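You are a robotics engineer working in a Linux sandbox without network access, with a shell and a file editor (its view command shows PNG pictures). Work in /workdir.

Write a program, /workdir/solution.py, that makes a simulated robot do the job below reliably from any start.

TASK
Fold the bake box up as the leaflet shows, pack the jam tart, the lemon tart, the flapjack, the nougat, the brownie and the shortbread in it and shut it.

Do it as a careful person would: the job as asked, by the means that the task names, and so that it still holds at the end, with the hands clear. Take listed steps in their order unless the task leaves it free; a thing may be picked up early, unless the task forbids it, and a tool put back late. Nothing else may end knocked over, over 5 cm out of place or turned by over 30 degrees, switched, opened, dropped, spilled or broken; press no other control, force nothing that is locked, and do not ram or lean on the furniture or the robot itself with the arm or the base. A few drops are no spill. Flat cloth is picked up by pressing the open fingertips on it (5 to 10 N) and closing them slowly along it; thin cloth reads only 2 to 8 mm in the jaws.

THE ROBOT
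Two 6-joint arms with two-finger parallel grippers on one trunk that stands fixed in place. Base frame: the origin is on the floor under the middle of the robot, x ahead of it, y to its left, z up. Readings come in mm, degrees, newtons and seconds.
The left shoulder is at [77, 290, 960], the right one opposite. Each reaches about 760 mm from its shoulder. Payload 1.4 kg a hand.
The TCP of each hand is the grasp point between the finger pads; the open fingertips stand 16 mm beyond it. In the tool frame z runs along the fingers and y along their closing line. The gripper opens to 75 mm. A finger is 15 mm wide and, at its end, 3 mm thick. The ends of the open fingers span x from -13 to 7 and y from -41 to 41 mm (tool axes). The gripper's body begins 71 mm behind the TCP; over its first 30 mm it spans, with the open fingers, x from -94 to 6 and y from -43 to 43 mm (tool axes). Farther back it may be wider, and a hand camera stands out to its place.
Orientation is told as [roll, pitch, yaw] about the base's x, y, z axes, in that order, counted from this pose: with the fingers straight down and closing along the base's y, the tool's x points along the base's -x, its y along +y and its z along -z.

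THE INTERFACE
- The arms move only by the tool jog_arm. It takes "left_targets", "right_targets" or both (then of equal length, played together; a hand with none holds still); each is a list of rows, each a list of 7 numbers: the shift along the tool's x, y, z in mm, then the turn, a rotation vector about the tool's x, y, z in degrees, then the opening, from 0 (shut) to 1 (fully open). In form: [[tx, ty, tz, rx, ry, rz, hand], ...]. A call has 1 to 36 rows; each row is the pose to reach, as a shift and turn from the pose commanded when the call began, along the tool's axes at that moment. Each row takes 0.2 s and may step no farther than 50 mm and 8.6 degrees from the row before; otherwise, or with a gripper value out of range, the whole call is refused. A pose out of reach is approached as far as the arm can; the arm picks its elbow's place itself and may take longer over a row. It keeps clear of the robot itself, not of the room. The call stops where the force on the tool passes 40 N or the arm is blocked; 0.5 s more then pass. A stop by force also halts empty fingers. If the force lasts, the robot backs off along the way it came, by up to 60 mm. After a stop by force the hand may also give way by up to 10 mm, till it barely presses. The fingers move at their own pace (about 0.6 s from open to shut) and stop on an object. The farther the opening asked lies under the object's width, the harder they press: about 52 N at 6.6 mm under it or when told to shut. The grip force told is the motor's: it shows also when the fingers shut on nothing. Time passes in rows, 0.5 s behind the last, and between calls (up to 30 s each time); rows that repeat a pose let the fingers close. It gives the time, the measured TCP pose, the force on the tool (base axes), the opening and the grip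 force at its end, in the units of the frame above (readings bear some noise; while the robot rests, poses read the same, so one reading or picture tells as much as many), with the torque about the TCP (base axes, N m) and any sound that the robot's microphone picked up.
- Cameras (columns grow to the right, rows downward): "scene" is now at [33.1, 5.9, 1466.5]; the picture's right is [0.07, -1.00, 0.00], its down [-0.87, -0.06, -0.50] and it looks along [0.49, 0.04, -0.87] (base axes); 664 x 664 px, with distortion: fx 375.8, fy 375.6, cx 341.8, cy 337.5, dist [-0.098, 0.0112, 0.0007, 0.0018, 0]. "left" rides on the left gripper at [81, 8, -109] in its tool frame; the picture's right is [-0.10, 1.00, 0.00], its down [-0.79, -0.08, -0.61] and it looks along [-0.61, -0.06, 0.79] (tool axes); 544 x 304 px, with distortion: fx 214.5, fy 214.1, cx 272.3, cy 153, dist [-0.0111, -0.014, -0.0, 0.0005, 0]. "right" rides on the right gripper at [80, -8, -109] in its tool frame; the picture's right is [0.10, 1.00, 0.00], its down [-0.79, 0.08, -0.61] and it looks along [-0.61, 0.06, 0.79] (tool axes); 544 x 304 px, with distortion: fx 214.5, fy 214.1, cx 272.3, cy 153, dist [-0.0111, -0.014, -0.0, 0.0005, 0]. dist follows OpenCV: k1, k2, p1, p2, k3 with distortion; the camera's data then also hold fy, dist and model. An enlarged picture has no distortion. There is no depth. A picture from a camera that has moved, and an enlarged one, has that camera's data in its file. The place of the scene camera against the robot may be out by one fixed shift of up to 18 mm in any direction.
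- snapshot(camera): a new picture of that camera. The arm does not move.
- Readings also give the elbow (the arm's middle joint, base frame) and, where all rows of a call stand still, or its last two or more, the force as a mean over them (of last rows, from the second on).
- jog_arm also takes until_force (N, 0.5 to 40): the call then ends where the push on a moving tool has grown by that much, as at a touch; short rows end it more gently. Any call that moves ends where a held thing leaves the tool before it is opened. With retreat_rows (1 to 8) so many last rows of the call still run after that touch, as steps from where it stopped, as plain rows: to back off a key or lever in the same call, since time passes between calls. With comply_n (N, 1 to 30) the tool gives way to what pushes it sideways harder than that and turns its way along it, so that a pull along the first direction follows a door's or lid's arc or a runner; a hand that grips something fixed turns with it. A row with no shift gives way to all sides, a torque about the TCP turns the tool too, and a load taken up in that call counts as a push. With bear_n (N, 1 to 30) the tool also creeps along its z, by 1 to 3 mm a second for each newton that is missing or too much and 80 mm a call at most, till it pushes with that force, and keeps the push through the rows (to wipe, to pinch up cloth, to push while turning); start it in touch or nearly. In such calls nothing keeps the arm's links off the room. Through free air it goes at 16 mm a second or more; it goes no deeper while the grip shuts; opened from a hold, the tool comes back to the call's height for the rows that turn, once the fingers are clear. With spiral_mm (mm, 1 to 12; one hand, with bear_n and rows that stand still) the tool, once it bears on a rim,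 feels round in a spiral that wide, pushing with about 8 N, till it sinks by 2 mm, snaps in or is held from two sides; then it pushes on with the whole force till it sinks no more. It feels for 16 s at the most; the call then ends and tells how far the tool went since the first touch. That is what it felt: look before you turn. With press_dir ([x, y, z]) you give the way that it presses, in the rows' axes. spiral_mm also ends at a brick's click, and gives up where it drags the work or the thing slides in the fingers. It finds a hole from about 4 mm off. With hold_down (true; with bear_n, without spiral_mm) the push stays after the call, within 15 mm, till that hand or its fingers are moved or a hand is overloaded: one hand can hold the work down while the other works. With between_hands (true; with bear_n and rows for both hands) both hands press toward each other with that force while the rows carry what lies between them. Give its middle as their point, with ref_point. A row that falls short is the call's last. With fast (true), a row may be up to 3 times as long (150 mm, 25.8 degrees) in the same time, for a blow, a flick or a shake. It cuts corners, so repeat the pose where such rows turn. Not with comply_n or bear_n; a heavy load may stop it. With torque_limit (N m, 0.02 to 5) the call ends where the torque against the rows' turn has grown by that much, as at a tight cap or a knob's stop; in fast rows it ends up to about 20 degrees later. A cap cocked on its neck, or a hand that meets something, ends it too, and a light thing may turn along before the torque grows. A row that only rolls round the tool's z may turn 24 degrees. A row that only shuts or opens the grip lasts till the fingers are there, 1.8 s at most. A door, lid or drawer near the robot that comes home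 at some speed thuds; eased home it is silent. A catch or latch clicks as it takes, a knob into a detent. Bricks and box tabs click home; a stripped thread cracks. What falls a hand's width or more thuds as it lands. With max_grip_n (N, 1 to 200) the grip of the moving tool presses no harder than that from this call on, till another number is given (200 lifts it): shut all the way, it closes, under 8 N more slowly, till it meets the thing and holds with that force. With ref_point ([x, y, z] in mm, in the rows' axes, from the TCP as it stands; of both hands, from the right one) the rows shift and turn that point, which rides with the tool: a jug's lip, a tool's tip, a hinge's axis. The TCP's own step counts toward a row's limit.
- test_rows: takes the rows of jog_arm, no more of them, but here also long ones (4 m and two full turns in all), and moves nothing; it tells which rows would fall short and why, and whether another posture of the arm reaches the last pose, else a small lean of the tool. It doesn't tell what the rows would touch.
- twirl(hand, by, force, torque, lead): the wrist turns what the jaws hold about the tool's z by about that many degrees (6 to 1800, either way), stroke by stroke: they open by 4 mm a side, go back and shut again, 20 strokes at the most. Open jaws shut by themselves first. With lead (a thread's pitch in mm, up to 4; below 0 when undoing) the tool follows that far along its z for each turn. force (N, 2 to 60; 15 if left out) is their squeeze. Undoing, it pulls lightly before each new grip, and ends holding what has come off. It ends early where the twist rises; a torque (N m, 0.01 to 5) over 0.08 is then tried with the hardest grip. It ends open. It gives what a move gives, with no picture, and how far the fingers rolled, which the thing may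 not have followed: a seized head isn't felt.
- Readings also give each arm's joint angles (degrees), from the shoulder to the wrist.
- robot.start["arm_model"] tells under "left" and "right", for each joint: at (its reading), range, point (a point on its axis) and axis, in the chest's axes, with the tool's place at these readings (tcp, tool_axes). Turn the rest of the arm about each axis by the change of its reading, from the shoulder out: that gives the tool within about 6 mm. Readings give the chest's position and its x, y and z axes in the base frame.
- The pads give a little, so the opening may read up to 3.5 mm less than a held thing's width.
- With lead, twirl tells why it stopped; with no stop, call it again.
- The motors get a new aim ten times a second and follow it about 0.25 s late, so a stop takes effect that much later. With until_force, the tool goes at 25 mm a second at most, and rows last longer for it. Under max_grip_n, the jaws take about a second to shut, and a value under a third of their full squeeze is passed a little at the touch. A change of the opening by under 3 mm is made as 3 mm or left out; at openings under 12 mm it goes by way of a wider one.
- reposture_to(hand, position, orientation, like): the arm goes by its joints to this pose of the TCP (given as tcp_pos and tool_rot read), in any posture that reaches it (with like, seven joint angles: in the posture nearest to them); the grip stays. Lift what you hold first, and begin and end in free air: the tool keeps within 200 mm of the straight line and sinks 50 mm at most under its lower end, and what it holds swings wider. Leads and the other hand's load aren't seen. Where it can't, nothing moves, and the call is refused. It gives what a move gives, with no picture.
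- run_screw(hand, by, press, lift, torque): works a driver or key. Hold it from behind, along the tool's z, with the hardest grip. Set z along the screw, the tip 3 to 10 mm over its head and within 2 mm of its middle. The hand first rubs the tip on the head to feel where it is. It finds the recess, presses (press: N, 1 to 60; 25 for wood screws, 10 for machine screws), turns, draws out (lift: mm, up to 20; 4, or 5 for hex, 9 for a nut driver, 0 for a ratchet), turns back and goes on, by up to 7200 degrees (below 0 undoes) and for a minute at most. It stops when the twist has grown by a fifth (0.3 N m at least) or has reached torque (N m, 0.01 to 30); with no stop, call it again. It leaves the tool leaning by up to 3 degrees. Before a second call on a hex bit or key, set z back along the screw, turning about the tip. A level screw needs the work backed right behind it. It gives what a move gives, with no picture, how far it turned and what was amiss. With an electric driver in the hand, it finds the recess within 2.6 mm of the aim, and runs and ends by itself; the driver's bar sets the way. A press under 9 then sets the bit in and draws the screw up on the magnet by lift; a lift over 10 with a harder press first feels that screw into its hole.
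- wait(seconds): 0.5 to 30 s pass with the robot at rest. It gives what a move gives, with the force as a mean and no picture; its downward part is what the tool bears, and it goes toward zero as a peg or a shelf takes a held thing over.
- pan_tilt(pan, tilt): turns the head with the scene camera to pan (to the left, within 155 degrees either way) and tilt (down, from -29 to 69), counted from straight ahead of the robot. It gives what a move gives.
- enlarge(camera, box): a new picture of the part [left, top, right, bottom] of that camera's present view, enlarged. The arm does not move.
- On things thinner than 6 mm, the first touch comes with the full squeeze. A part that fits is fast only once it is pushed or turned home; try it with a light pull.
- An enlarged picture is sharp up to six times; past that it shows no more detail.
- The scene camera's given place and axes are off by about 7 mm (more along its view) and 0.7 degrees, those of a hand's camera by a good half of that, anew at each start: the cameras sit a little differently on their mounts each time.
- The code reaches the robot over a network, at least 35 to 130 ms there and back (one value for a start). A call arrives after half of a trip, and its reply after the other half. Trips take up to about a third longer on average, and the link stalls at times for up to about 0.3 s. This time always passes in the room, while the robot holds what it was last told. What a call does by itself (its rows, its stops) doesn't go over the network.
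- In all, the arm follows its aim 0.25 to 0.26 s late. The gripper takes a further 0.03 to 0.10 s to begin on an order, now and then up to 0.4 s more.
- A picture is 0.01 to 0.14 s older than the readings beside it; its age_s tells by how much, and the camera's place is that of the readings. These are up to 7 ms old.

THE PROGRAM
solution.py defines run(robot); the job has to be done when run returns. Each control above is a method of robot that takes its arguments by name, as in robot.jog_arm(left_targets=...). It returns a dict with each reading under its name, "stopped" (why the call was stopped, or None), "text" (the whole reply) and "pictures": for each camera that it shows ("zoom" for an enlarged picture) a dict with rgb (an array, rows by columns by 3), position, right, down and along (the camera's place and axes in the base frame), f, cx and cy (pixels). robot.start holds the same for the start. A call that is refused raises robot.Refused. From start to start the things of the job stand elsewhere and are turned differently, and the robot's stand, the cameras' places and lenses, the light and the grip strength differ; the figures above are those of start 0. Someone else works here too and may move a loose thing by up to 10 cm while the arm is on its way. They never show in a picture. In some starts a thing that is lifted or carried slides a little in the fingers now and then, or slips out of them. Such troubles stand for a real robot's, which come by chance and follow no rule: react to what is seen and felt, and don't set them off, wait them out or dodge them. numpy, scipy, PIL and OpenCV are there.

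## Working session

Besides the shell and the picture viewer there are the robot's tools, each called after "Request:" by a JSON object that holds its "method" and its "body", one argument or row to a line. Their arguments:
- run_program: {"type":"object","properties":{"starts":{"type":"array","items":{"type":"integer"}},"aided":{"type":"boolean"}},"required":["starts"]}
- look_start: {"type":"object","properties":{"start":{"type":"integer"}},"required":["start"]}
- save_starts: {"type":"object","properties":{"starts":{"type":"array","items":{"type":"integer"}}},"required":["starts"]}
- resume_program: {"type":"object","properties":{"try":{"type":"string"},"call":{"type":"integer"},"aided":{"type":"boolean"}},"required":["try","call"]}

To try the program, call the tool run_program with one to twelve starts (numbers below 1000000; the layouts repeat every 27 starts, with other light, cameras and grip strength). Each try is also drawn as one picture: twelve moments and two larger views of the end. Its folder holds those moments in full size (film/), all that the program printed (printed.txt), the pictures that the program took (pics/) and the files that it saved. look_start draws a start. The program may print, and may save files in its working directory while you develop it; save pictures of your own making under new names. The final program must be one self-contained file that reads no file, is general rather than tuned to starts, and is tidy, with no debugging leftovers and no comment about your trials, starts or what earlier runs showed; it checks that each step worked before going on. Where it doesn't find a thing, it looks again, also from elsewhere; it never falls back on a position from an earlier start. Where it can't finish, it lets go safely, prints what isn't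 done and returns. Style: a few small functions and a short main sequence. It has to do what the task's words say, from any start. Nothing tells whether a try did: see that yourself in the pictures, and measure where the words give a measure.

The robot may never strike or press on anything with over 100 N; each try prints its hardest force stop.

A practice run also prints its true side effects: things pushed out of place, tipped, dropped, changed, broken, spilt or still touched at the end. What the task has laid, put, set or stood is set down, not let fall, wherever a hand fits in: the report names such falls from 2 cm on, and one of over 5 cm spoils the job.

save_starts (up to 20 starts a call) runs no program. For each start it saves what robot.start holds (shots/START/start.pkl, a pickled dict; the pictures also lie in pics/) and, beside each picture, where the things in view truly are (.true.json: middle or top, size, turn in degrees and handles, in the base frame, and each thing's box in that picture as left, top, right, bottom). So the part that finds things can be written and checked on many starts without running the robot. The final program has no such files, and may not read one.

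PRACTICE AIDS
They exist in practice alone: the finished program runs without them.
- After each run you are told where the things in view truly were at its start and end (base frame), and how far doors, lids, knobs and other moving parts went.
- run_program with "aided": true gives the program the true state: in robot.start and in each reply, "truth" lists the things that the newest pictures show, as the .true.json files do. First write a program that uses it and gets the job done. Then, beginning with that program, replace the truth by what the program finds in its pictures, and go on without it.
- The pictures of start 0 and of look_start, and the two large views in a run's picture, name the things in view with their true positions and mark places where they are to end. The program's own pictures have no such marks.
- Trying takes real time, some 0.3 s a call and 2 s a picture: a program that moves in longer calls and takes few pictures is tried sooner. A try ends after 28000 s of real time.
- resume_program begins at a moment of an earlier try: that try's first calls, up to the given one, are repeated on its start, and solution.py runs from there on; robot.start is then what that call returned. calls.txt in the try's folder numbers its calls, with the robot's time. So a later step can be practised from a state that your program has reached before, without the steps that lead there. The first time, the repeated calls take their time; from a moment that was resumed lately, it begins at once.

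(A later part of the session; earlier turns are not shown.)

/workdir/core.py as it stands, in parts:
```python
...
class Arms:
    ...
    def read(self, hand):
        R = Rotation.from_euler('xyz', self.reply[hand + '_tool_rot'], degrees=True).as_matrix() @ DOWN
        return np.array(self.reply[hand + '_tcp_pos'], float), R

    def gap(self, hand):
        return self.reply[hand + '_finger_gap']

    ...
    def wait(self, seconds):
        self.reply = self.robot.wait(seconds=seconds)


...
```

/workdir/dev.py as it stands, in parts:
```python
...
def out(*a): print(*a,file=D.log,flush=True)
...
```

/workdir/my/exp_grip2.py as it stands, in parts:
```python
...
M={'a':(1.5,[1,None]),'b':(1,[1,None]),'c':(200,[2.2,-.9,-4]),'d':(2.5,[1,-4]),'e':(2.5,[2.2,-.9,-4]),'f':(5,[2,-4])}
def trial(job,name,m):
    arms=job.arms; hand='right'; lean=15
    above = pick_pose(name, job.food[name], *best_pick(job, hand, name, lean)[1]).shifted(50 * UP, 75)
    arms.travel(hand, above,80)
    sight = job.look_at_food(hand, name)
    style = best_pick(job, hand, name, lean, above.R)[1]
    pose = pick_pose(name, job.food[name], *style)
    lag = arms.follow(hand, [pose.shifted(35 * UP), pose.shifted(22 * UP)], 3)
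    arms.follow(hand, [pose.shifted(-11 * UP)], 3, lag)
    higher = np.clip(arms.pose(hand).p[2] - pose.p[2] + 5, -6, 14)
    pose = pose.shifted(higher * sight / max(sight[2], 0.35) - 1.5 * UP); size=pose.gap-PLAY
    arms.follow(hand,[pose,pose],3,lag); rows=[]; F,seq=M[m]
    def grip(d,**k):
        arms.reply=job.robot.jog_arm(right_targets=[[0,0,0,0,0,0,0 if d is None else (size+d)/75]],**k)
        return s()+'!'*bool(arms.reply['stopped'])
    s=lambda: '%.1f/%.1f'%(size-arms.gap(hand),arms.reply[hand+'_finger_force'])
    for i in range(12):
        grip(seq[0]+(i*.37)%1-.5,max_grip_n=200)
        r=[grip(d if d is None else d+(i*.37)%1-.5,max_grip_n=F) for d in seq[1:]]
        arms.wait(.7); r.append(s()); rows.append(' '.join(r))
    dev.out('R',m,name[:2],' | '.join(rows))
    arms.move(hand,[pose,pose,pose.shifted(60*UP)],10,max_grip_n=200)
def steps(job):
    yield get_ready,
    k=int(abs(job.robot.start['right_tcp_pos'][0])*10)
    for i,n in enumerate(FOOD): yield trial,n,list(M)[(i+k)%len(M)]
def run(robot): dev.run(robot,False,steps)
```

Request:
{"method": "run_program", "body": {
  "starts": [145,86,164,175,176,181,151,188,139,184],
  "aided": true
}}

```text
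start 145: the program ran to its end; ended at 449 s after 342 calls; force stops 0; side effects: bake lemon tart broken; bake brownie broken; picture: runs/082_start145/film.png
truly, at the start (base frame, mm): bake box middle [517.0, 205.0, 741.0], turned -11.0 degrees; jam tart middle [504.0, -238.0, 752.0], turned 111.0 degrees; bake box inside top [518.0, 207.0, 743.0], turned -11.0 degrees; lemon tart middle [482.0, -165.0, 752.0], turned 99.0 degrees; flapjack middle [432.0, -259.0, 753.0], turned 110.0 degrees; nougat middle [410.0, -187.0, 754.0], turned 103.0 degrees; brownie middle [360.0, -281.0, 754.0], turned 114.0 degrees; shortbread middle [338.0, -208.0, 752.0], turned 101.0 degrees; bake box left front ear middle [385.0, 126.0, 741.0], turned to -0.0 degrees (shut 90.0, open 0.0); baking tray middle [421.0, -223.0, 744.0], turned 106.0 degrees; bake box left side middle [404.0, 227.0, 741.0], turned to 0.0 degrees (shut 90.0, open 0.0); bake box inner wall middle [489.0, 54.0, 741.0], turned to 0.0 degrees (shut 90.0, open 0.0); bake box wall top middle [494.0, 80.0, 741.0], turned to -0.0 degrees (shut 90.0, open 0.0); bake box front wall middle [499.0, 107.0, 741.0], turned to -0.0 degrees (shut 90.0, open 0.0); bake box left back ear middle [423.0, 325.0, 741.0], turned to 0.0 degrees (shut 90.0, open 0.0); bake box right front ear middle [611.0, 84.0, 741.0], turned to -0.0 degrees (shut 90.0, open 0.0)
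truly, at the end (base frame, mm): bake box middle [517.0, 205.0, 741.0], turned -11.0 degrees; jam tart middle [503.0, -241.0, 752.0], turned 112.0 degrees; bake box inside top [518.0, 207.0, 743.0], turned -11.0 degrees; lemon tart middle [481.0, -168.0, 752.0], turned 100.0 degrees; flapjack middle [432.0, -260.0, 753.0], turned 110.0 degrees; nougat middle [412.0, -186.0, 754.0], turned 105.0 degrees; brownie middle [359.0, -282.0, 754.0], turned 114.0 degrees; shortbread middle [340.0, -207.0, 752.0], turned 100.0 degrees; baking tray middle [421.0, -223.0, 744.0], turned 106.0 degrees; bake box inner wall middle [489.0, 54.0, 741.0], turned to 0.0 degrees (shut 90.0, open 0.0); bake box wall top middle [494.0, 80.0, 741.0], turned to -0.0 degrees (shut 90.0, open 0.0); bake box left lid wing middle [451.0, 420.0, 741.0], turned to 0.0 degrees (shut 90.0, open 0.0); bake box left front ear middle [385.0, 126.0, 741.0], turned to -0.0 degrees (shut 90.0, open 0.0); bake box front wall middle [499.0, 107.0, 741.0], turned to -0.0 degrees (shut 90.0, open 0.0); bake box left back ear middle [423.0, 325.0, 741.0], turned to 0.0 degrees (shut 90.0, open 0.0); bake box right front ear middle [611.0, 84.0, 741.0], turned to -0.0 degrees (shut 90.0, open 0.0)
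truly, parts that move: bake box left front ear turns from 90 (shut) to 0 (open) degrees: -0 at the start, -0 to -0 on the way, -0 at the end; bake box left side turns from 90 (shut) to 0 (open) degrees: 0 at the start, 0 to 0 on the way, 0 at the end; bake box inner wall turns from 90 (shut) to 0 (open) degrees: 0 at the start, 0 to 0 on the way, 0 at the end; bake box wall top turns from 90 (shut) to 0 (open) degrees: -0 at the start, -0 to -0 on the way, -0 at the end; bake box front wall turns from 90 (shut) to 0 (open) degrees: -0 at the start, -0 to -0 on the way, -0 at the end; bake box left back ear turns from 90 (shut) to 0 (open) degrees: 0 at the start, 0 to 0 on the way, 0 at the end; bake box right front ear turns from 90 (shut) to 0 (open) degrees: -0 at the start, -0 to -0 on the way, -0 at the end; bake box left lid wing turns from 90 (shut) to 0 (open) degrees: 0 at the start, 0 to 0 on the way, 0 at the end

start 86: the program ran to its end; ended at 449 s after 342 calls; force stops 0; side effects: bake jam tart broken; bake lemon tart broken; bake nougat broken; bake shortbread broken; picture: runs/082_start86/film.png
truly, at the start (base frame, mm): bake box middle [499.0, 241.0, 741.0], turned -39.0 degrees; jam tart middle [486.0, -157.0, 752.0], turned -21.0 degrees; bake box inside top [500.0, 243.0, 743.0], turned -39.0 degrees; lemon tart middle [555.0, -190.0, 752.0], turned -33.0 degrees; flapjack middle [520.0, -89.0, 753.0], turned -22.0 degrees; nougat middle [588.0, -123.0, 754.0], turned -29.0 degrees; brownie middle [553.0, -22.0, 754.0], turned -18.0 degrees; shortbread middle [621.0, -56.0, 752.0], turned -31.0 degrees; bake box left front ear middle [345.0, 234.0, 741.0], turned to -0.0 degrees (shut 90.0, open 0.0); bake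 box inner wall middle [402.0, 122.0, 741.0], turned to 0.0 degrees (shut 90.0, open 0.0); bake box wall top middle [419.0, 143.0, 741.0], turned to -0.0 degrees (shut 90.0, open 0.0); bake box front wall middle [436.0, 164.0, 741.0], turned to -0.0 degrees (shut 90.0, open 0.0); bake box left side middle [409.0, 314.0, 741.0], turned to 0.0 degrees (shut 90.0, open 0.0); bake box right front ear middle [524.0, 89.0, 741.0], turned to -0.0 degrees (shut 90.0, open 0.0); bake box right side middle [588.0, 169.0, 741.0], turned to 0.0 degrees (shut 90.0, open 0.0); bake box left back ear middle [472.0, 391.0, 741.0], turned to 0.0 degrees (shut 90.0, open 0.0)
truly, at the end (base frame, mm): bake box middle [499.0, 241.0, 741.0], turned -39.0 degrees; jam tart middle [487.0, -156.0, 752.0], turned -19.0 degrees; bake box inside top [500.0, 243.0, 743.0], turned -39.0 degrees; lemon tart middle [555.0, -190.0, 752.0], turned -34.0 degrees; flapjack middle [517.0, -87.0, 753.0], turned -19.0 degrees; nougat middle [588.0, -119.0, 754.0], turned -29.0 degrees; brownie middle [546.0, -19.0, 754.0], turned -19.0 degrees; shortbread middle [624.0, -44.0, 752.0], turned -30.0 degrees; baking tray middle [552.0, -105.0, 744.0], turned -26.0 degrees; bake box right front ear middle [524.0, 89.0, 741.0], turned to -0.0 degrees (shut 90.0, open 0.0); bake box right side middle [588.0, 169.0, 741.0], turned to 0.0 degrees (shut 90.0, open 0.0); bake box inner wall middle [402.0, 122.0, 741.0], turned to 0.0 degrees (shut 90.0, open 0.0); bake box wall top middle [419.0, 143.0, 741.0], turned to -0.0 degrees (shut 90.0, open 0.0); bake box front wall middle [436.0, 164.0, 741.0], turned to -0.0 degrees (shut 90.0, open 0.0); bake box right back ear middle [651.0, 246.0, 741.0], turned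 to 0.0 degrees (shut 90.0, open 0.0); bake box left side middle [409.0, 314.0, 741.0], turned to 0.0 degrees (shut 90.0, open 0.0)
truly, parts that move: bake box left front ear turns from 90 (shut) to 0 (open) degrees: -0 at the start, -0 to -0 on the way, -0 at the end; bake box inner wall turns from 90 (shut) to 0 (open) degrees: 0 at the start, 0 to 0 on the way, 0 at the end; bake box wall top turns from 90 (shut) to 0 (open) degrees: -0 at the start, -0 to -0 on the way, -0 at the end; bake box front wall turns from 90 (shut) to 0 (open) degrees: -0 at the start, -0 to -0 on the way, -0 at the end; bake box left side turns from 90 (shut) to 0 (open) degrees: 0 at the start, 0 to 0 on the way, 0 at the end; bake box right front ear turns from 90 (shut) to 0 (open) degrees: -0 at the start, -0 to -0 on the way, -0 at the end; bake box right side turns from 90 (shut) to 0 (open) degrees: 0 at the start, 0 to 0 on the way, 0 at the end; bake box left back ear turns from 90 (shut) to 0 (open) degrees: 0 at the start, 0 to 0 on the way, 0 at the end

start 164: the program ran to its end; ended at 430 s after 342 calls; force stops 0; side effects: bake jam tart broken; bake brownie broken; bake shortbread broken; picture: runs/082_start164/film.png
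truly, at the start (base frame, mm): bake box middle [393.0, 192.0, 741.0], turned 7.0 degrees; jam tart middle [399.0, -97.0, 752.0], turned -138.0 degrees; bake box inside top [392.0, 194.0, 743.0], turned 7.0 degrees; lemon tart middle [339.0, -143.0, 752.0], turned -150.0 degrees; flapjack middle [444.0, -157.0, 753.0], turned -139.0 degrees; nougat middle [384.0, -203.0, 754.0], turned -146.0 degrees; brownie middle [489.0, -217.0, 754.0], turned -135.0 degrees; shortbread middle [429.0, -263.0, 752.0], turned -148.0 degrees; bake box left front ear middle [291.0, 77.0, 741.0], turned to -0.0 degrees (shut 90.0, open 0.0); baking tray middle [414.0, -180.0, 744.0], turned -143.0 degrees; bake box left side middle [278.0, 178.0, 741.0], turned to 0.0 degrees (shut 90.0, open 0.0); bake box front wall middle [405.0, 92.0, 741.0], turned to -0.0 degrees (shut 90.0, open 0.0); bake box wall top middle [408.0, 66.0, 741.0], turned to -0.0 degrees (shut 90.0, open 0.0); bake box inner wall middle [411.0, 40.0, 741.0], turned to 0.0 degrees (shut 90.0, open 0.0); bake box left back ear middle [267.0, 277.0, 741.0], turned to 0.0 degrees (shut 90.0, open 0.0); bake box back wall middle [381.0, 292.0, 741.0], turned to -0.0 degrees (shut 90.0, open 0.0)
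truly, at the end (base frame, mm): bake box middle [393.0, 192.0, 741.0], turned 7.0 degrees; jam tart middle [400.0, -96.0, 752.0], turned -139.0 degrees; bake box inside top [392.0, 194.0, 743.0], turned 7.0 degrees; lemon tart middle [340.0, -142.0, 752.0], turned -149.0 degrees; flapjack middle [447.0, -157.0, 753.0], turned -137.0 degrees; nougat middle [388.0, -205.0, 754.0], turned -147.0 degrees; brownie middle [491.0, -219.0, 754.0], turned -137.0 degrees; shortbread middle [430.0, -264.0, 752.0], turned -147.0 degrees; baking tray middle [414.0, -180.0, 744.0], turned -143.0 degrees; bake box lid flap middle [358.0, 476.0, 741.0], turned to 0.0 degrees (shut 90.0, open 0.0); bake box left lid wing middle [265.0, 376.0, 741.0], turned to 0.0 degrees (shut 90.0, open 0.0); bake box lid middle [369.0, 386.0, 741.0], turned to 0.0 degrees (shut 90.0, open 0.0); bake box inner wall middle [411.0, 40.0, 741.0], turned to 0.0 degrees (shut 90.0, open 0.0); bake box wall top middle [408.0, 66.0, 741.0], turned to -0.0 degrees (shut 90.0, open 0.0); bake box left back ear middle [267.0, 277.0, 741.0], turned to 0.0 degrees (shut 90.0, open 0.0); bake box right lid wing middle [473.0, 401.0, 741.0], turned to 0.0 degrees (shut 90.0, open 0.0)
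truly, parts that move: bake box left front ear turns from 90 (shut) to 0 (open) degrees: -0 at the start, -0 to -0 on the way, -0 at the end; bake box left side turns from 90 (shut) to 0 (open) degrees: 0 at the start, 0 to 0 on the way, 0 at the end; bake box front wall turns from 90 (shut) to 0 (open) degrees: -0 at the start, -0 to -0 on the way, -0 at the end; bake box wall top turns from 90 (shut) to 0 (open) degrees: -0 at the start, -0 to -0 on the way, -0 at the end; bake box inner wall turns from 90 (shut) to 0 (open) degrees: 0 at the start, 0 to 0 on the way, 0 at the end; bake box left back ear turns from 90 (shut) to 0 (open) degrees: 0 at the start, 0 to 0 on the way, 0 at the end; bake box back wall turns from 90 (shut) to 0 (open) degrees: -0 at the start, -0 to -0 on the way, -0 at the end; bake box left lid wing turns from 90 (shut) to 0 (open) degrees: 0 at the start, 0 to 0 on the way, 0 at the end

start 175: the program ran to its end; ended at 431 s after 342 calls; force stops 0; side effects: bake lemon tart broken; bake brownie broken; picture: runs/082_start175/film.png
truly, at the start (base frame, mm): bake box middle [485.0, 149.0, 741.0], turned -37.0 degrees; jam tart middle [536.0, -289.0, 752.0], turned 41.0 degrees; bake box inside top [486.0, 151.0, 743.0], turned -37.0 degrees; lemon tart middle [597.0, -244.0, 752.0], turned 29.0 degrees; flapjack middle [491.0, -229.0, 753.0], turned 40.0 degrees; nougat middle [553.0, -183.0, 754.0], turned 33.0 degrees; brownie middle [447.0, -168.0, 754.0], turned 44.0 degrees; shortbread middle [508.0, -123.0, 752.0], turned 31.0 degrees; bake box left front ear middle [331.0, 137.0, 741.0], turned to -0.0 degrees (shut 90.0, open 0.0); bake box inner wall middle [392.0, 27.0, 741.0], turned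 to 0.0 degrees (shut 90.0, open 0.0); bake box wall top middle [408.0, 48.0, 741.0], turned to -0.0 degrees (shut 90.0, open 0.0); bake box front wall middle [424.0, 69.0, 741.0], turned to -0.0 degrees (shut 90.0, open 0.0); bake box left side middle [393.0, 219.0, 741.0], turned to 0.0 degrees (shut 90.0, open 0.0); bake box right front ear middle [514.0, -2.0, 741.0], turned to -0.0 degrees (shut 90.0, open 0.0); bake box right side middle [576.0, 80.0, 741.0], turned to 0.0 degrees (shut 90.0, open 0.0); bake box left back ear middle [454.0, 298.0, 741.0], turned to 0.0 degrees (shut 90.0, open 0.0)
truly, at the end (base frame, mm): bake box middle [485.0, 149.0, 741.0], turned -37.0 degrees; jam tart middle [535.0, -291.0, 752.0], turned 41.0 degrees; bake box inside top [486.0, 151.0, 743.0], turned -37.0 degrees; lemon tart middle [597.0, -245.0, 752.0], turned 31.0 degrees; flapjack middle [494.0, -229.0, 753.0], turned 40.0 degrees; nougat middle [557.0, -184.0, 754.0], turned 35.0 degrees; brownie middle [446.0, -166.0, 754.0], turned 45.0 degrees; shortbread middle [510.0, -125.0, 752.0], turned 30.0 degrees; baking tray middle [522.0, -206.0, 744.0], turned 36.0 degrees; bake box right front ear middle [514.0, -2.0, 741.0], turned to -0.0 degrees (shut 90.0, open 0.0); bake box inner wall middle [392.0, 27.0, 741.0], turned to 0.0 degrees (shut 90.0, open 0.0); bake box wall top middle [408.0, 48.0, 741.0], turned to -0.0 degrees (shut 90.0, open 0.0); bake box front wall middle [424.0, 69.0, 741.0], turned to -0.0 degrees (shut 90.0, open 0.0); bake box right side middle [576.0, 80.0, 741.0], turned to 0.0 degrees (shut 90.0, open 0.0); bake box left front ear middle [331.0, 137.0, 741.0], turned to -0.0 degrees (shut 90.0, open 0.0); bake box right back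 ear middle [636.0, 159.0, 741.0], turned to 0.0 degrees (shut 90.0, open 0.0)
truly, parts that move: bake box left front ear turns from 90 (shut) to 0 (open) degrees: -0 at the start, -0 to -0 on the way, -0 at the end; bake box inner wall turns from 90 (shut) to 0 (open) degrees: 0 at the start, 0 to 0 on the way, 0 at the end; bake box wall top turns from 90 (shut) to 0 (open) degrees: -0 at the start, -0 to -0 on the way, -0 at the end; bake box front wall turns from 90 (shut) to 0 (open) degrees: -0 at the start, -0 to -0 on the way, -0 at the end; bake box left side turns from 90 (shut) to 0 (open) degrees: 0 at the start, 0 to 0 on the way, 0 at the end; bake box right front ear turns from 90 (shut) to 0 (open) degrees: -0 at the start, -0 to -0 on the way, -0 at the end; bake box right side turns from 90 (shut) to 0 (open) degrees: 0 at the start, 0 to 0 on the way, 0 at the end; bake box left back ear turns from 90 (shut) to 0 (open) degrees: 0 at the start, 0 to 0 on the way, 0 at the end

start 176: the program ran to its end; ended at 442 s after 342 calls; force stops 0; side effects: none; picture: runs/082_start176/film.png
truly, at the start (base frame, mm): bake box middle [415.0, 113.0, 741.0], turned -61.0 degrees; jam tart middle [591.0, -198.0, 752.0], turned 150.0 degrees; bake box inside top [416.0, 114.0, 743.0], turned -61.0 degrees; lemon tart middle [529.0, -154.0, 752.0], turned 138.0 degrees; flapjack middle [548.0, -260.0, 753.0], turned 149.0 degrees; nougat middle [485.0, -216.0, 754.0], turned 142.0 degrees; brownie middle [504.0, -321.0, 754.0], turned 153.0 degrees; shortbread middle [442.0, -277.0, 752.0], turned 140.0 degrees; bake box inner wall middle [281.0, 39.0, 741.0], turned to 0.0 degrees (shut 90.0, open 0.0); bake box wall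 top middle [304.0, 52.0, 741.0], turned to -0.0 degrees (shut 90.0, open 0.0); bake box front wall middle [327.0, 65.0, 741.0], turned to -0.0 degrees (shut 90.0, open 0.0); bake box left front ear middle [270.0, 164.0, 741.0], turned to -0.0 degrees (shut 90.0, open 0.0); bake box right front ear middle [381.0, -37.0, 741.0], turned to -0.0 degrees (shut 90.0, open 0.0); bake box left side middle [359.0, 214.0, 741.0], turned to 0.0 degrees (shut 90.0, open 0.0); bake box right side middle [471.0, 13.0, 741.0], turned to 0.0 degrees (shut 90.0, open 0.0); bake box back wall middle [503.0, 162.0, 741.0], turned to -0.0 degrees (shut 90.0, open 0.0)
truly, at the end (base frame, mm): bake box middle [415.0, 113.0, 741.0], turned -61.0 degrees; jam tart middle [590.0, -199.0, 752.0], turned 150.0 degrees; bake box inside top [416.0, 114.0, 743.0], turned -61.0 degrees; lemon tart middle [530.0, -152.0, 752.0], turned 140.0 degrees; flapjack middle [550.0, -260.0, 753.0], turned 150.0 degrees; nougat middle [487.0, -216.0, 754.0], turned 140.0 degrees; brownie middle [506.0, -320.0, 754.0], turned 155.0 degrees; shortbread middle [444.0, -278.0, 752.0], turned 140.0 degrees; baking tray middle [516.0, -238.0, 744.0], turned 145.0 degrees; bake box right front ear middle [381.0, -37.0, 741.0], turned to -0.0 degrees (shut 90.0, open 0.0); bake box right side middle [471.0, 13.0, 741.0], turned to 0.0 degrees (shut 90.0, open 0.0); bake box inner wall middle [281.0, 39.0, 741.0], turned to 0.0 degrees (shut 90.0, open 0.0); bake box wall top middle [304.0, 52.0, 741.0], turned to -0.0 degrees (shut 90.0, open 0.0); bake box front wall middle [327.0, 65.0, 741.0], turned to -0.0 degrees (shut 90.0, open 0.0); bake box right back ear middle [558.0, 61.0, 741.0], turned to 0.0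 degrees (shut 90.0, open 0.0); bake box left side middle [359.0, 214.0, 741.0], turned to 0.0 degrees (shut 90.0, open 0.0)
truly, parts that move: bake box inner wall turns from 90 (shut) to 0 (open) degrees: 0 at the start, 0 to 0 on the way, 0 at the end; bake box wall top turns from 90 (shut) to 0 (open) degrees: -0 at the start, -0 to -0 on the way, -0 at the end; bake box front wall turns from 90 (shut) to 0 (open) degrees: -0 at the start, -0 to -0 on the way, -0 at the end; bake box left front ear turns from 90 (shut) to 0 (open) degrees: -0 at the start, -0 to -0 on the way, -0 at the end; bake box right front ear turns from 90 (shut) to 0 (open) degrees: -0 at the start, -0 to -0 on the way, -0 at the end; bake box left side turns from 90 (shut) to 0 (open) degrees: 0 at the start, 0 to 0 on the way, 0 at the end; bake box right side turns from 90 (shut) to 0 (open) degrees: 0 at the start, 0 to 0 on the way, 0 at the end; bake box back wall turns from 90 (shut) to 0 (open) degrees: -0 at the start, -0 to -0 on the way, -0 at the end

start 181: the program ran to its end; ended at 438 s after 342 calls; force stops 0; side effects: bake nougat broken; bake brownie broken; picture: runs/082_start181/film.png
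truly, at the start (base frame, mm): bake box middle [422.0, 251.0, 741.0], turned -122.0 degrees; jam tart middle [398.0, -165.0, 752.0], turned 29.0 degrees; bake box inside top [424.0, 250.0, 743.0], turned -122.0 degrees; lemon tart middle [468.0, -134.0, 752.0], turned 17.0 degrees; flapjack middle [368.0, -96.0, 753.0], turned 28.0 degrees; nougat middle [437.0, -66.0, 754.0], turned 21.0 degrees; brownie middle [337.0, -28.0, 754.0], turned 32.0 degrees; shortbread middle [407.0, 3.0, 752.0], turned 19.0 degrees; bake box right front ear middle [275.0, 208.0, 741.0], turned to -0.0 degrees (shut 90.0, open 0.0); bake box right side middle [362.0, 153.0, 741.0], turned to 0.0 degrees (shut 90.0, open 0.0); bake box front wall middle [337.0, 304.0, 741.0], turned to -0.0 degrees (shut 90.0, open 0.0); bake box wall top middle [315.0, 318.0, 741.0], turned to -0.0 degrees (shut 90.0, open 0.0); bake box right back ear middle [446.0, 101.0, 741.0], turned to 0.0 degrees (shut 90.0, open 0.0); bake box inner wall middle [292.0, 332.0, 741.0], turned to 0.0 degrees (shut 90.0, open 0.0); bake box back wall middle [508.0, 198.0, 741.0], turned to -0.0 degrees (shut 90.0, open 0.0); bake box left front ear middle [396.0, 403.0, 741.0], turned to -0.0 degrees (shut 90.0, open 0.0)
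truly, at the end (base frame, mm): bake box middle [422.0, 251.0, 741.0], turned -122.0 degrees; jam tart middle [397.0, -164.0, 752.0], turned 30.0 degrees; bake box inside top [424.0, 250.0, 743.0], turned -122.0 degrees; lemon tart middle [468.0, -135.0, 752.0], turned 16.0 degrees; flapjack middle [370.0, -93.0, 753.0], turned 25.0 degrees; nougat middle [439.0, -66.0, 754.0], turned 20.0 degrees; brownie middle [339.0, -27.0, 754.0], turned 30.0 degrees; shortbread middle [409.0, 5.0, 752.0], turned 16.0 degrees; baking tray middle [402.0, -81.0, 744.0], turned 24.0 degrees; bake box right back ear middle [446.0, 101.0, 741.0], turned to 0.0 degrees (shut 90.0, open 0.0); bake box right lid wing middle [535.0, 57.0, 741.0], turned to 0.0 degrees (shut 90.0, open 0.0); bake box right side middle [362.0, 153.0, 741.0], turned to 0.0 degrees (shut 90.0, open 0.0); bake box back wall middle [508.0, 198.0, 741.0], turned to -0.0 degrees (shut 90.0, open 0.0); bake box lid middle [588.0, 148.0, 741.0], turned to 0.0 degrees (shut 90.0, open 0.0); bake box right front ear middle [275.0, 208.0, 741.0], turned to -0.0 degrees (shut 90.0, open 0.0); bake box lid flap middle [665.0, 100.0, 741.0], turned to 0.0 degrees (shut 90.0, open 0.0)
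truly, parts that move: bake box right front ear turns from 90 (shut) to 0 (open) degrees: -0 at the start, -0 to -0 on the way, -0 at the end; bake box right side turns from 90 (shut) to 0 (open) degrees: 0 at the start, 0 to 0 on the way, 0 at the end; bake box front wall turns from 90 (shut) to 0 (open) degrees: -0 at the start, -0 to -0 on the way, -0 at the end; bake box wall top turns from 90 (shut) to 0 (open) degrees: -0 at the start, -0 to -0 on the way, -0 at the end; bake box right back ear turns from 90 (shut) to 0 (open) degrees: 0 at the start, 0 to 0 on the way, 0 at the end; bake box inner wall turns from 90 (shut) to 0 (open) degrees: 0 at the start, 0 to 0 on the way, 0 at the end; bake box back wall turns from 90 (shut) to 0 (open) degrees: -0 at the start, -0 to -0 on the way, -0 at the end; bake box left front ear turns from 90 (shut) to 0 (open) degrees: -0 at the start, -0 to -0 on the way, -0 at the end

start 151: the program ran to its end; ended at 434 s after 342 calls; force stops 0; side effects: bake jam tart broken; bake brownie broken; bake shortbread broken; picture: runs/082_start151/film.png
truly, at the start (base frame, mm): bake box middle [517.0, 256.0, 741.0], turned -24.0 degrees; jam tart middle [507.0, -244.0, 752.0], turned -5.0 degrees; bake box inside top [518.0, 257.0, 743.0], turned -24.0 degrees; lemon tart middle [582.0, -257.0, 752.0], turned -17.0 degrees; flapjack middle [520.0, -170.0, 753.0], turned -6.0 degrees; nougat middle [595.0, -183.0, 754.0], turned -13.0 degrees; brownie middle [533.0, -96.0, 754.0], turned -2.0 degrees; shortbread middle [607.0, -109.0, 752.0], turned -15.0 degrees; bake box left front ear middle [370.0, 209.0, 741.0], turned to -0.0 degrees (shut 90.0, open 0.0); bake box inner wall middle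 [454.0, 115.0, 741.0], turned to 0.0 degrees (shut 90.0, open 0.0); bake box wall top middle [465.0, 140.0, 741.0], turned to -0.0 degrees (shut 90.0, open 0.0); bake box front wall middle [476.0, 164.0, 741.0], turned to -0.0 degrees (shut 90.0, open 0.0); bake box left side middle [412.0, 303.0, 741.0], turned to 0.0 degrees (shut 90.0, open 0.0); bake box right front ear middle [580.0, 115.0, 741.0], turned to -0.0 degrees (shut 90.0, open 0.0); bake box left back ear middle [453.0, 394.0, 741.0], turned to 0.0 degrees (shut 90.0, open 0.0); bake box right side middle [622.0, 208.0, 741.0], turned to 0.0 degrees (shut 90.0, open 0.0)
truly, at the end (base frame, mm): bake box middle [517.0, 256.0, 741.0], turned -24.0 degrees; jam tart middle [534.0, -229.0, 752.0], turned -5.0 degrees; bake box inside top [518.0, 257.0, 743.0], turned -24.0 degrees; lemon tart middle [583.0, -259.0, 752.0], turned -15.0 degrees; flapjack middle [521.0, -169.0, 753.0], turned -7.0 degrees; nougat middle [597.0, -179.0, 754.0], turned -17.0 degrees; brownie middle [535.0, -96.0, 754.0], turned -2.0 degrees; shortbread middle [610.0, -114.0, 752.0], turned -12.0 degrees; baking tray middle [558.0, -176.0, 744.0], turned -10.0 degrees; bake box right front ear middle [580.0, 115.0, 741.0], turned to -0.0 degrees (shut 90.0, open 0.0); bake box inner wall middle [454.0, 115.0, 741.0], turned to 0.0 degrees (shut 90.0, open 0.0); bake box wall top middle [465.0, 140.0, 741.0], turned to -0.0 degrees (shut 90.0, open 0.0); bake box front wall middle [476.0, 164.0, 741.0], turned to -0.0 degrees (shut 90.0, open 0.0); bake box right side middle [622.0, 208.0, 741.0], turned to 0.0 degrees (shut 90.0, open 0.0); bake box left back ear middle [453.0, 394.0, 741.0], turned to 0.0 degrees (shut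 90.0, open 0.0); bake box left side middle [412.0, 303.0, 741.0], turned to 0.0 degrees (shut 90.0, open 0.0)
truly, parts that move: bake box left front ear turns from 90 (shut) to 0 (open) degrees: -0 at the start, -0 to -0 on the way, -0 at the end; bake box inner wall turns from 90 (shut) to 0 (open) degrees: 0 at the start, 0 to 0 on the way, 0 at the end; bake box wall top turns from 90 (shut) to 0 (open) degrees: -0 at the start, -0 to -0 on the way, -0 at the end; bake box front wall turns from 90 (shut) to 0 (open) degrees: -0 at the start, -0 to -0 on the way, -0 at the end; bake box left side turns from 90 (shut) to 0 (open) degrees: 0 at the start, 0 to 0 on the way, 0 at the end; bake box right front ear turns from 90 (shut) to 0 (open) degrees: -0 at the start, -0 to -0 on the way, -0 at the end; bake box left back ear turns from 90 (shut) to 0 (open) degrees: 0 at the start, 0 to 0 on the way, 0 at the end; bake box right side turns from 90 (shut) to 0 (open) degrees: 0 at the start, 0 to 0 on the way, 0 at the end

start 188: the program ran to its end; ended at 442 s after 342 calls; force stops 0; side effects: none; picture: runs/082_start188/film.png
truly, at the start (base frame, mm): bake box middle [345.0, 235.0, 741.0], turned -15.0 degrees; jam tart middle [228.0, -167.0, 752.0], turned 0.0 degrees; bake box inside top [345.0, 236.0, 743.0], turned -15.0 degrees; lemon tart middle [304.0, -173.0, 752.0], turned -12.0 degrees; flapjack middle [235.0, -93.0, 753.0], turned -1.0 degrees; nougat middle [310.0, -99.0, 754.0], turned -8.0 degrees; brownie middle [241.0, -18.0, 754.0], turned 3.0 degrees; shortbread middle [316.0, -24.0, 752.0], turned -10.0 degrees; baking tray middle [272.0, -96.0, 744.0], turned -5.0 degrees; bake box wall top middle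 [312.0, 112.0, 741.0], turned to -0.0 degrees (shut 90.0, open 0.0); bake box front wall middle [319.0, 138.0, 741.0], turned to -0.0 degrees (shut 90.0, open 0.0); bake box inner wall middle [305.0, 86.0, 741.0], turned to 0.0 degrees (shut 90.0, open 0.0); bake box left front ear middle [207.0, 165.0, 741.0], turned to -0.0 degrees (shut 90.0, open 0.0); bake box right front ear middle [430.0, 106.0, 741.0], turned to -0.0 degrees (shut 90.0, open 0.0); bake box left side middle [234.0, 264.0, 741.0], turned to 0.0 degrees (shut 90.0, open 0.0); bake box right side middle [456.0, 205.0, 741.0], turned to 0.0 degrees (shut 90.0, open 0.0)
truly, at the end (base frame, mm): bake box middle [345.0, 235.0, 741.0], turned -15.0 degrees; jam tart middle [232.0, -167.0, 752.0], turned 1.0 degrees; bake box inside top [345.0, 236.0, 743.0], turned -15.0 degrees; lemon tart middle [305.0, -173.0, 752.0], turned -9.0 degrees; flapjack middle [236.0, -90.0, 753.0], turned -1.0 degrees; nougat middle [315.0, -96.0, 754.0], turned -11.0 degrees; brownie middle [244.0, -19.0, 754.0], turned -1.0 degrees; shortbread middle [318.0, -23.0, 752.0], turned -10.0 degrees; baking tray middle [272.0, -96.0, 744.0], turned -5.0 degrees; bake box inner wall middle [305.0, 86.0, 741.0], turned to 0.0 degrees (shut 90.0, open 0.0); bake box wall top middle [312.0, 112.0, 741.0], turned to -0.0 degrees (shut 90.0, open 0.0); bake box front wall middle [319.0, 138.0, 741.0], turned to -0.0 degrees (shut 90.0, open 0.0); bake box right front ear middle [430.0, 106.0, 741.0], turned to -0.0 degrees (shut 90.0, open 0.0); bake box left front ear middle [207.0, 165.0, 741.0], turned to -0.0 degrees (shut 90.0, open 0.0); bake box left lid wing middle [294.0, 453.0, 741.0], turned to 0.0 degrees (shut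 90.0, open 0.0); bake box right side middle [456.0, 205.0, 741.0], turned to 0.0 degrees (shut 90.0, open 0.0)
truly, parts that move: bake box wall top turns from 90 (shut) to 0 (open) degrees: -0 at the start, -0 to -0 on the way, -0 at the end; bake box front wall turns from 90 (shut) to 0 (open) degrees: -0 at the start, -0 to -0 on the way, -0 at the end; bake box inner wall turns from 90 (shut) to 0 (open) degrees: 0 at the start, 0 to 0 on the way, 0 at the end; bake box left front ear turns from 90 (shut) to 0 (open) degrees: -0 at the start, -0 to -0 on the way, -0 at the end; bake box right front ear turns from 90 (shut) to 0 (open) degrees: -0 at the start, -0 to -0 on the way, -0 at the end; bake box left side turns from 90 (shut) to 0 (open) degrees: 0 at the start, 0 to 0 on the way, 0 at the end; bake box right side turns from 90 (shut) to 0 (open) degrees: 0 at the start, 0 to 0 on the way, 0 at the end; bake box left lid wing turns from 90 (shut) to 0 (open) degrees: 0 at the start, 0 to 0 on the way, 0 at the end

start 139: the program ran to its end; ended at 437 s after 342 calls; force stops 0; side effects: bake jam tart broken; picture: runs/082_start139/film.png
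truly, at the start (base frame, mm): bake box middle [462.0, 114.0, 741.0], turned -40.0 degrees; jam tart middle [435.0, -348.0, 752.0], turned 24.0 degrees; bake box inside top [463.0, 115.0, 743.0], turned -40.0 degrees; lemon tart middle [506.0, -323.0, 752.0], turned 12.0 degrees; flapjack middle [410.0, -277.0, 753.0], turned 23.0 degrees; nougat middle [482.0, -252.0, 754.0], turned 16.0 degrees; brownie middle [385.0, -206.0, 754.0], turned 27.0 degrees; shortbread middle [457.0, -181.0, 752.0], turned 14.0 degrees; bake box inner wall middle [364.0, -4.0, 741.0], turned to 0.0 degrees (shut 90.0, open 0.0); bake box wall top middle [381.0, 16.0, 741.0], turned to -0.0 degrees (shut 90.0, open 0.0); bake box left front ear middle [308.0, 109.0, 741.0], turned to -0.0 degrees (shut 90.0, open 0.0); bake box front wall middle [398.0, 37.0, 741.0], turned to -0.0 degrees (shut 90.0, open 0.0); bake box right front ear middle [485.0, -38.0, 741.0], turned to -0.0 degrees (shut 90.0, open 0.0); bake box left side middle [373.0, 188.0, 741.0], turned to 0.0 degrees (shut 90.0, open 0.0); baking tray middle [446.0, -264.0, 744.0], turned 19.0 degrees; bake box right side middle [550.0, 40.0, 741.0], turned to 0.0 degrees (shut 90.0, open 0.0)
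truly, at the end (base frame, mm): bake box middle [462.0, 114.0, 741.0], turned -40.0 degrees; jam tart middle [434.0, -348.0, 752.0], turned 25.0 degrees; bake box inside top [463.0, 115.0, 743.0], turned -40.0 degrees; lemon tart middle [506.0, -324.0, 752.0], turned 14.0 degrees; flapjack middle [409.0, -279.0, 753.0], turned 24.0 degrees; nougat middle [484.0, -255.0, 754.0], turned 19.0 degrees; brownie middle [386.0, -205.0, 754.0], turned 29.0 degrees; shortbread middle [459.0, -183.0, 752.0], turned 13.0 degrees; baking tray middle [446.0, -264.0, 744.0], turned 19.0 degrees; bake box right front ear middle [485.0, -38.0, 741.0], turned to -0.0 degrees (shut 90.0, open 0.0); bake box inner wall middle [364.0, -4.0, 741.0], turned to 0.0 degrees (shut 90.0, open 0.0); bake box wall top middle [381.0, 16.0, 741.0], turned to -0.0 degrees (shut 90.0, open 0.0); bake box front wall middle [398.0, 37.0, 741.0], turned to -0.0 degrees (shut 90.0, open 0.0); bake box right side middle [550.0, 40.0, 741.0], turned to 0.0 degrees (shut 90.0, open 0.0); bake box left front ear middle [308.0, 109.0, 741.0], turned to -0.0 degrees (shut 90.0, open 0.0); bake box right back ear middle [614.0, 117.0, 741.0], turned to 0.0 degrees (shut 90.0, open 0.0)
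truly, parts that move: bake box inner wall turns from 90 (shut) to 0 (open) degrees: 0 at the start, 0 to 0 on the way, 0 at the end; bake box wall top turns from 90 (shut) to 0 (open) degrees: -0 at the start, -0 to -0 on the way, -0 at the end; bake box left front ear turns from 90 (shut) to 0 (open) degrees: -0 at the start, -0 to -0 on the way, -0 at the end; bake box front wall turns from 90 (shut) to 0 (open) degrees: -0 at the start, -0 to -0 on the way, -0 at the end; bake box right front ear turns from 90 (shut) to 0 (open) degrees: -0 at the start, -0 to -0 on the way, -0 at the end; bake box left side turns from 90 (shut) to 0 (open) degrees: 0 at the start, 0 to 0 on the way, 0 at the end; bake box right side turns from 90 (shut) to 0 (open) degrees: 0 at the start, 0 to 0 on the way, 0 at the end; bake box left back ear turns from 90 (shut) to 0 (open) degrees: 0 at the start, 0 to 0 on the way, 0 at the end

start 184: the program ran to its end; ended at 422 s after 342 calls; force stops 0; side effects: bake nougat broken; picture: runs/082_start184/film.png
truly, at the start (base frame, mm): bake box middle [335.0, 365.0, 741.0], turned -68.0 degrees; jam tart middle [380.0, -17.0, 752.0], turned -80.0 degrees; bake box inside top [337.0, 366.0, 743.0], turned -68.0 degrees; lemon tart middle [386.0, -93.0, 752.0], turned -92.0 degrees; flapjack middle [455.0, -11.0, 753.0], turned -81.0 degrees; nougat middle [461.0, -87.0, 754.0], turned -88.0 degrees; brownie middle [530.0, -5.0, 754.0], turned -77.0 degrees; shortbread middle [536.0, -81.0, 752.0], turned -90.0 degrees; bake box right front ear middle [282.0, 221.0, 741.0], turned to -0.0 degrees (shut 90.0, open 0.0); bake box right side middle [378.0, 258.0, 741.0], turned to 0.0 degrees (shut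 90.0, open 0.0); bake box front wall middle [242.0, 329.0, 741.0], turned to -0.0 degrees (shut 90.0, open 0.0); bake box wall top middle [217.0, 319.0, 741.0], turned to -0.0 degrees (shut 90.0, open 0.0); bake box inner wall middle [192.0, 309.0, 741.0], turned to -0.0 degrees (shut 90.0, open 0.0); bake box right back ear middle [470.0, 295.0, 741.0], turned to 0.0 degrees (shut 90.0, open 0.0); bake box back wall middle [429.0, 402.0, 741.0], turned to -0.0 degrees (shut 90.0, open 0.0); bake box left front ear middle [198.0, 435.0, 741.0], turned to -0.0 degrees (shut 90.0, open 0.0)
truly, at the end (base frame, mm): bake box middle [335.0, 365.0, 741.0], turned -68.0 degrees; jam tart middle [380.0, -17.0, 752.0], turned -80.0 degrees; bake box inside top [337.0, 366.0, 743.0], turned -68.0 degrees; lemon tart middle [387.0, -95.0, 752.0], turned -91.0 degrees; flapjack middle [460.0, -9.0, 753.0], turned -79.0 degrees; nougat middle [463.0, -89.0, 754.0], turned -89.0 degrees; brownie middle [537.0, -1.0, 754.0], turned -79.0 degrees; shortbread middle [535.0, -79.0, 752.0], turned -90.0 degrees; baking tray middle [458.0, -49.0, 744.0], turned -85.0 degrees; bake box left side middle [293.0, 473.0, 741.0], turned to 0.0 degrees (shut 90.0, open 0.0); bake box left front ear middle [198.0, 435.0, 741.0], turned to -0.0 degrees (shut 90.0, open 0.0); bake box left back ear middle [386.0, 509.0, 741.0], turned to 0.0 degrees (shut 90.0, open 0.0); bake box front wall middle [242.0, 329.0, 741.0], turned to -0.0 degrees (shut 90.0, open 0.0); bake box wall top middle [217.0, 319.0, 741.0], turned to -0.0 degrees (shut 90.0, open 0.0); bake box inner wall middle [192.0, 309.0, 741.0], turned to -0.0 degrees (shut 90.0, open 0.0); bake box back wall middle [429.0, 402.0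, 741.0], turned to -0.0 degrees (shut 90.0, open 0.0)
truly, parts that move: bake box right front ear turns from 90 (shut) to 0 (open) degrees: -0 at the start, -0 to -0 on the way, -0 at the end; bake box right side turns from 90 (shut) to 0 (open) degrees: 0 at the start, 0 to 0 on the way, 0 at the end; bake box front wall turns from 90 (shut) to 0 (open) degrees: -0 at the start, -0 to -0 on the way, -0 at the end; bake box wall top turns from 90 (shut) to 0 (open) degrees: -0 at the start, -0 to -0 on the way, -0 at the end; bake box inner wall turns from 90 (shut) to 0 (open) degrees: -0 at the start, -0 to -0 on the way, -0 at the end; bake box right back ear turns from 90 (shut) to 0 (open) degrees: 0 at the start, 0 to 0 on the way, 0 at the end; bake box back wall turns from 90 (shut) to 0 (open) degrees: -0 at the start, -0 to -0 on the way, -0 at the end; bake box left front ear turns from 90 (shut) to 0 (open) degrees: -0 at the start, -0 to -0 on the way, -0 at the end
```

```bash
cd /workdir; cat > my/gs.py <<'E'
import glob,sys,re,numpy as np
run=int(sys.argv[1]); broken=set(sys.argv[2].split())
R={}
for d in glob.glob('runs/%03d_*'%run):
    s=d.split('start')[1]
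    for l in open(d+'/log.txt'):
        if l.startswith('R '):
            _,m,n,rest=l.split(' ',3); R.setdefault(m,[]).append((s+n,[g.split() for g in rest.split('|')]))
for m in sorted(R):
    ok=[g for k,gs in R[m] if k not in broken for g in gs]
    c=np.array([[float(x) for x in g[-1].split('/')] for g in ok])
    print(m,'broken',sum(k in broken for k,_ in R[m]),'of',len(R[m]),'compr',np.percentile(c[:,0],[0,5,25,50,75,95,100]).round(1),'force',np.percentile(c[:,1],[0,5,50,95,100]).round(1),'stops',sum('!' in ''.join(g) for g in ok))
    for k,gs in R[m]:
        if k in broken: print('   ',k,' '.join('%s%s'%(g[-1].split('.')[0]+'.'+g[-1].split('.')[1],'!'*('!' in ''.join(g))) for g in gs))
E
python3 my/gs.py 82 "145le 145br 86ja 86le 86no 86sh 164ja 164br 164sh 175le 175br 181no 181br 151ja 151br 151sh 139ja 184no"
```

```text
a broken 1 of 10 compr [ 1.2  1.4  2.4  3.8  5.3  7.1 10.3] force [ 0.4  0.7  1.9  4.5 11.7] stops 0
    86no 3.4/2 2.3/0 9.7/19 8.2/3 6.0/0 5.8/2 6.3/1 8.5/3 8.7/3 5.7/0 8.5/3 6.3/1
b broken 0 of 10 compr [0.2 0.4 1.6 2.2 3.1 6.4 9.1] force [ 0.3  0.6  1.3  4.2 12.2] stops 0
c broken 3 of 10 compr [3.2 3.5 4.  4.4 5.  5.7 6.2] force [0.  0.3 1.9 4.3 5. ] stops 38
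    86sh 5.2/3 4.6/2 3.9/1! 5.8/3! 5.8/3 4.6/2 3.9/0 3.5/0 3.7/1 3.0/0 3.9/0 4.7/0
    175le 5.2/2! 5.6/3 4.8/1! 6.0/3 4.8/2! 4.0/18! 4.4/1! 6.0/39 3.6/0 6.0/2 4.0/0 4.8/0
    145le 4.1/0! 4.1/0 3.9/0 3.2/0 4.3/1! 3.2/0 4.1/0 4.1/0 3.9/0 4.1/0 3.9/1 4.8/1
d broken 5 of 10 compr [-1.1 -1.1  2.2  4.4  5.   5.6 10.4] force [ 0.4  0.8  2.2  4.1 18.4] stops 14
    151br 4.8/3! 5.0/4 3.6/0! 5.4/0 3.4/0 4.2/0 6.0/1 5.0/0 4.8/0 4.8/0 4.8/0 5.8/0
    86ja 4.3/1 3.9/2! 3.8/2! 4.8/0! 4.8/0 5.4/0 5.3/0 5.3/0 5.1/0 4.9/0 4.9/0 4.8/0
    184no 2.7/2 4.2/0! 5.0/0 5.7/1 5.5/1 4.4/0 5.2/1 5.0/0 2.9/0 4.8/1 4.6/0 5.3/1
    164br 3.0/1 5.0/4 4.0/1 5.8/1 5.5/1 4.0/0 5.0/1 4.8/0 2.8/0 5.5/0 5.2/1 5.0/1
    181no 2.8/1 4.7/4 4.7/3 4.0/2 4.7/4! 2.6/2 4.5/0 5.2/0 4.0/0 4.7/0 4.5/0 5.2/0
e broken 4 of 10 compr [-2.  -2.   3.2  4.2  4.9  5.4  5.8] force [0.  0.5 2.8 4.9 5.6] stops 22
    151sh 4.8/6! 5.2/6! 2.4/1 5.4/8! 2.0/1 4.2/4 2.0/1 4.0/4! 3.0/3 4.4/0 3.6/0! 6.0/2
    86le 6.1/3! 3.8/1 3.8/0! 4.8/1 4.6/0 3.6/0 4.4/0 4.4/0 4.3/1 5.3/0 3.2/0 4.1/0
    164sh 4.0/3 4.5/0! 4.2/0 4.2/0 5.0/1 2.8/0 4.0/0 4.8/0 3.8/0 4.2/0 4.0/1 5.0/1
    181br 4.4/1! 4.4/0 4.2/1 4.2/1 3.9/1 3.0/0 4.6/1 3.7/0 3.4/0 5.8/2 3.7/0! 4.6/1!
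f broken 5 of 10 compr [-0.2  3.2  3.9  4.4  4.9  5.8  8.7] force [ 0.   0.   1.8  6.6 20.8] stops 12
    151ja 5.8/3! 4.2/1 3.2/1 11.0/5! 4.6/0 3.6/0 5.6/0 4.4/0 3.4/0 4.2/0 4.2/0 5.2/0
    139ja 5.0/2 5.3/3! 4.1/1! 3.8/1 3.6/1 4.1/0 10.8/9! 4.8/1 3.6/1 4.3/1 2.6/0 4.6/0!
    175br 6.0/7! 5.2/4! 3.6/1 4.0/2 4.8/1 3.6/1 4.0/2 3.6/1 3.6/0 5.2/1 4.8/2 5.2/1
    164ja 6.0/3! 3.8/14 4.2/2! 4.0/2! 4.2/0! 3.2/0 4.0/1 4.0/0 3.0/0 4.0/0 4.8/0 5.5/1
    145br 4.7/3! 5.1/4 3.4/2 4.7/3! 5.0/4 5.2/4 5.5/4! 4.7/3 3.8/1 4.7/1 4.5/0 4.4/0
```

```bash
cd /workdir; for m in b a; do for d in runs/082_*; do grep "^R $m" $d/log.txt | python3 -c "
import sys
for l in sys.stdin:
    _,m,n,rest=l.split(' ',3); o=[]
    for g in rest.split('|'):
        (c0,f0),(c1,f1)=[map(float,x.strip('!').split('/')) for x in g.split()]
        o.append(('%.1f>'%c0 if abs(c1-c0)>.9 else '')+'%.1f'%c1+('/%.0f'%f1 if f1>4.5 else ''))
    print(m,'${d##*start}'+n,*o)
"; done; done
```

```text
b 139fl 1.7 1.7 1.4 1.4 4.8 1.4 2.4 2.2 5.8 1.7 1.4 5.0>9.1/5
b 145ja 6.3 6.6 5.0 6.7 3.5>5.2 3.8 6.2 2.9 2.0>6.4 3.1 6.4 6.9
b 151fl 2.8 1.8 6.0 2.8 1.6 2.4 3.0 2.8 1.8 1.6 5.2 2.0
b 164fl 2.8 1.5 1.5 1.2 1.0 1.0 1.0 1.8 1.5 2.5 6.5>9.0/12 2.0
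b 175ja 2.0 2.0 2.8 3.2 2.8 2.0 2.0 2.8 5.6 1.6>6.0 1.6 1.6>6.4/5
b 176sh 1.8 1.2 1.0 1.2 0.8 0.4 0.4 0.4 0.2 0.2 0.2 0.2
b 181le 3.1 2.9 2.6 2.4 3.1 1.9 1.7 1.7 1.4>6.0 2.6 1.4>5.8 2.6
b 184le 6.6 3.3 2.2 2.9 1.7 2.5 2.4 3.1 2.0 1.7 1.4 2.4
b 188sh 3.4 2.1 2.1 1.8 1.5 1.5 1.2 1.2 4.3 2.1 1.8 2.5
b 86br 3.1 2.0 2.6 2.5 2.1 1.1 2.0 2.6 2.5 4.7 1.4 1.3
a 139le 2.9 5.3 2.9 2.6>7.0 4.3>5.3 3.8 6.5>10.3/12 8.4/5 5.3 5.0 4.8 5.3>7.2
a 145sh 2.8 5.1 2.8 3.8>5.2 5.6 5.1 2.8 2.6 4.9 3.7>5.4 3.0 5.4
a 151le 3.6 3.2 4.0>5.6 6.6 6.4 4.8 6.4 5.0 2.8 6.4 6.8 6.8
a 164le 3.8 2.5 2.2 3.0 1.8 1.5 1.5 1.2 3.8 1.5 1.5 1.2
a 175sh 3.2 2.8 4.8 2.8 6.4>8.8/12 5.6 5.6 4.4 4.0 5.2 5.6 5.6
a 176br 3.4 2.0 1.6 1.2 2.0 1.4 1.2 4.8/5 2.4 2.8 1.6 1.2
a 181ja 4.6 2.4 5.5 2.4 2.2 1.9>6.0 2.9 2.4 4.8 4.8 2.6 2.4
a 184ja 3.4 2.2 5.6>9.8/9 6.0>7.2 4.9 5.3 6.8 5.3 5.1 5.7 5.3 5.1
a 188br 4.5 3.0 1.7 1.4 1.4 4.2 2.0 1.7 2.4 2.0 1.7 1.4
a 86no 3.4 2.3 6.8>9.7/19 8.2 6.0 5.8 6.3 8.5 5.5>8.7 5.7 8.5 6.3
```

```bash
cd /workdir; python3 - <<'E'
s=open('my/exp_grip2.py').read()
a=s.index("; F,seq=M[m]"); b=s.index("    dev.out('R'")
s=s[:a]+'''
    def go(*rows,**k):
        t=arms.reply['time_s']
        arms.reply=job.robot.jog_arm(right_targets=[[0,0,z,0,0,0,g/75] for z,g in rows],**k)
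        return s()+'/%.1f'%(arms.reply['time_s']-t)+'!'*bool(arms.reply['stopped'])
    s=lambda: '%.1f/%.1f'%(size-arms.gap(hand),arms.reply[hand+'_finger_force'])
    def w(): arms.wait(.5); return s()
    for i in range(22):
        d=(i*.37)%1
        go((0,size+12),max_grip_n=200)
        r=[go((0,size+(6+3*d if m=='i' else .5+1.5*d)))]
        r+=[go((-1,0),(0,size-3),max_grip_n=1) if m=='j' else go((0,0),max_grip_n=1)]
        r+=[go((0,arms.gap(hand)),max_grip_n=200) if m=='g' else go((0,arms.gap(hand))) if m=='k' else go((-8,0),(0,0)) if m=='h' else w(), w()]
        rows.append(' '.join(r))
'''+s[b:]
s=s.replace("list(M)[(i+k)%len(M)]","'bgkhij'[(i+k)%6]")
open('my/exp_grip3.py','w').write(s)
E
cp my/exp_grip3.py solution.py
```

```text
(no output)
```

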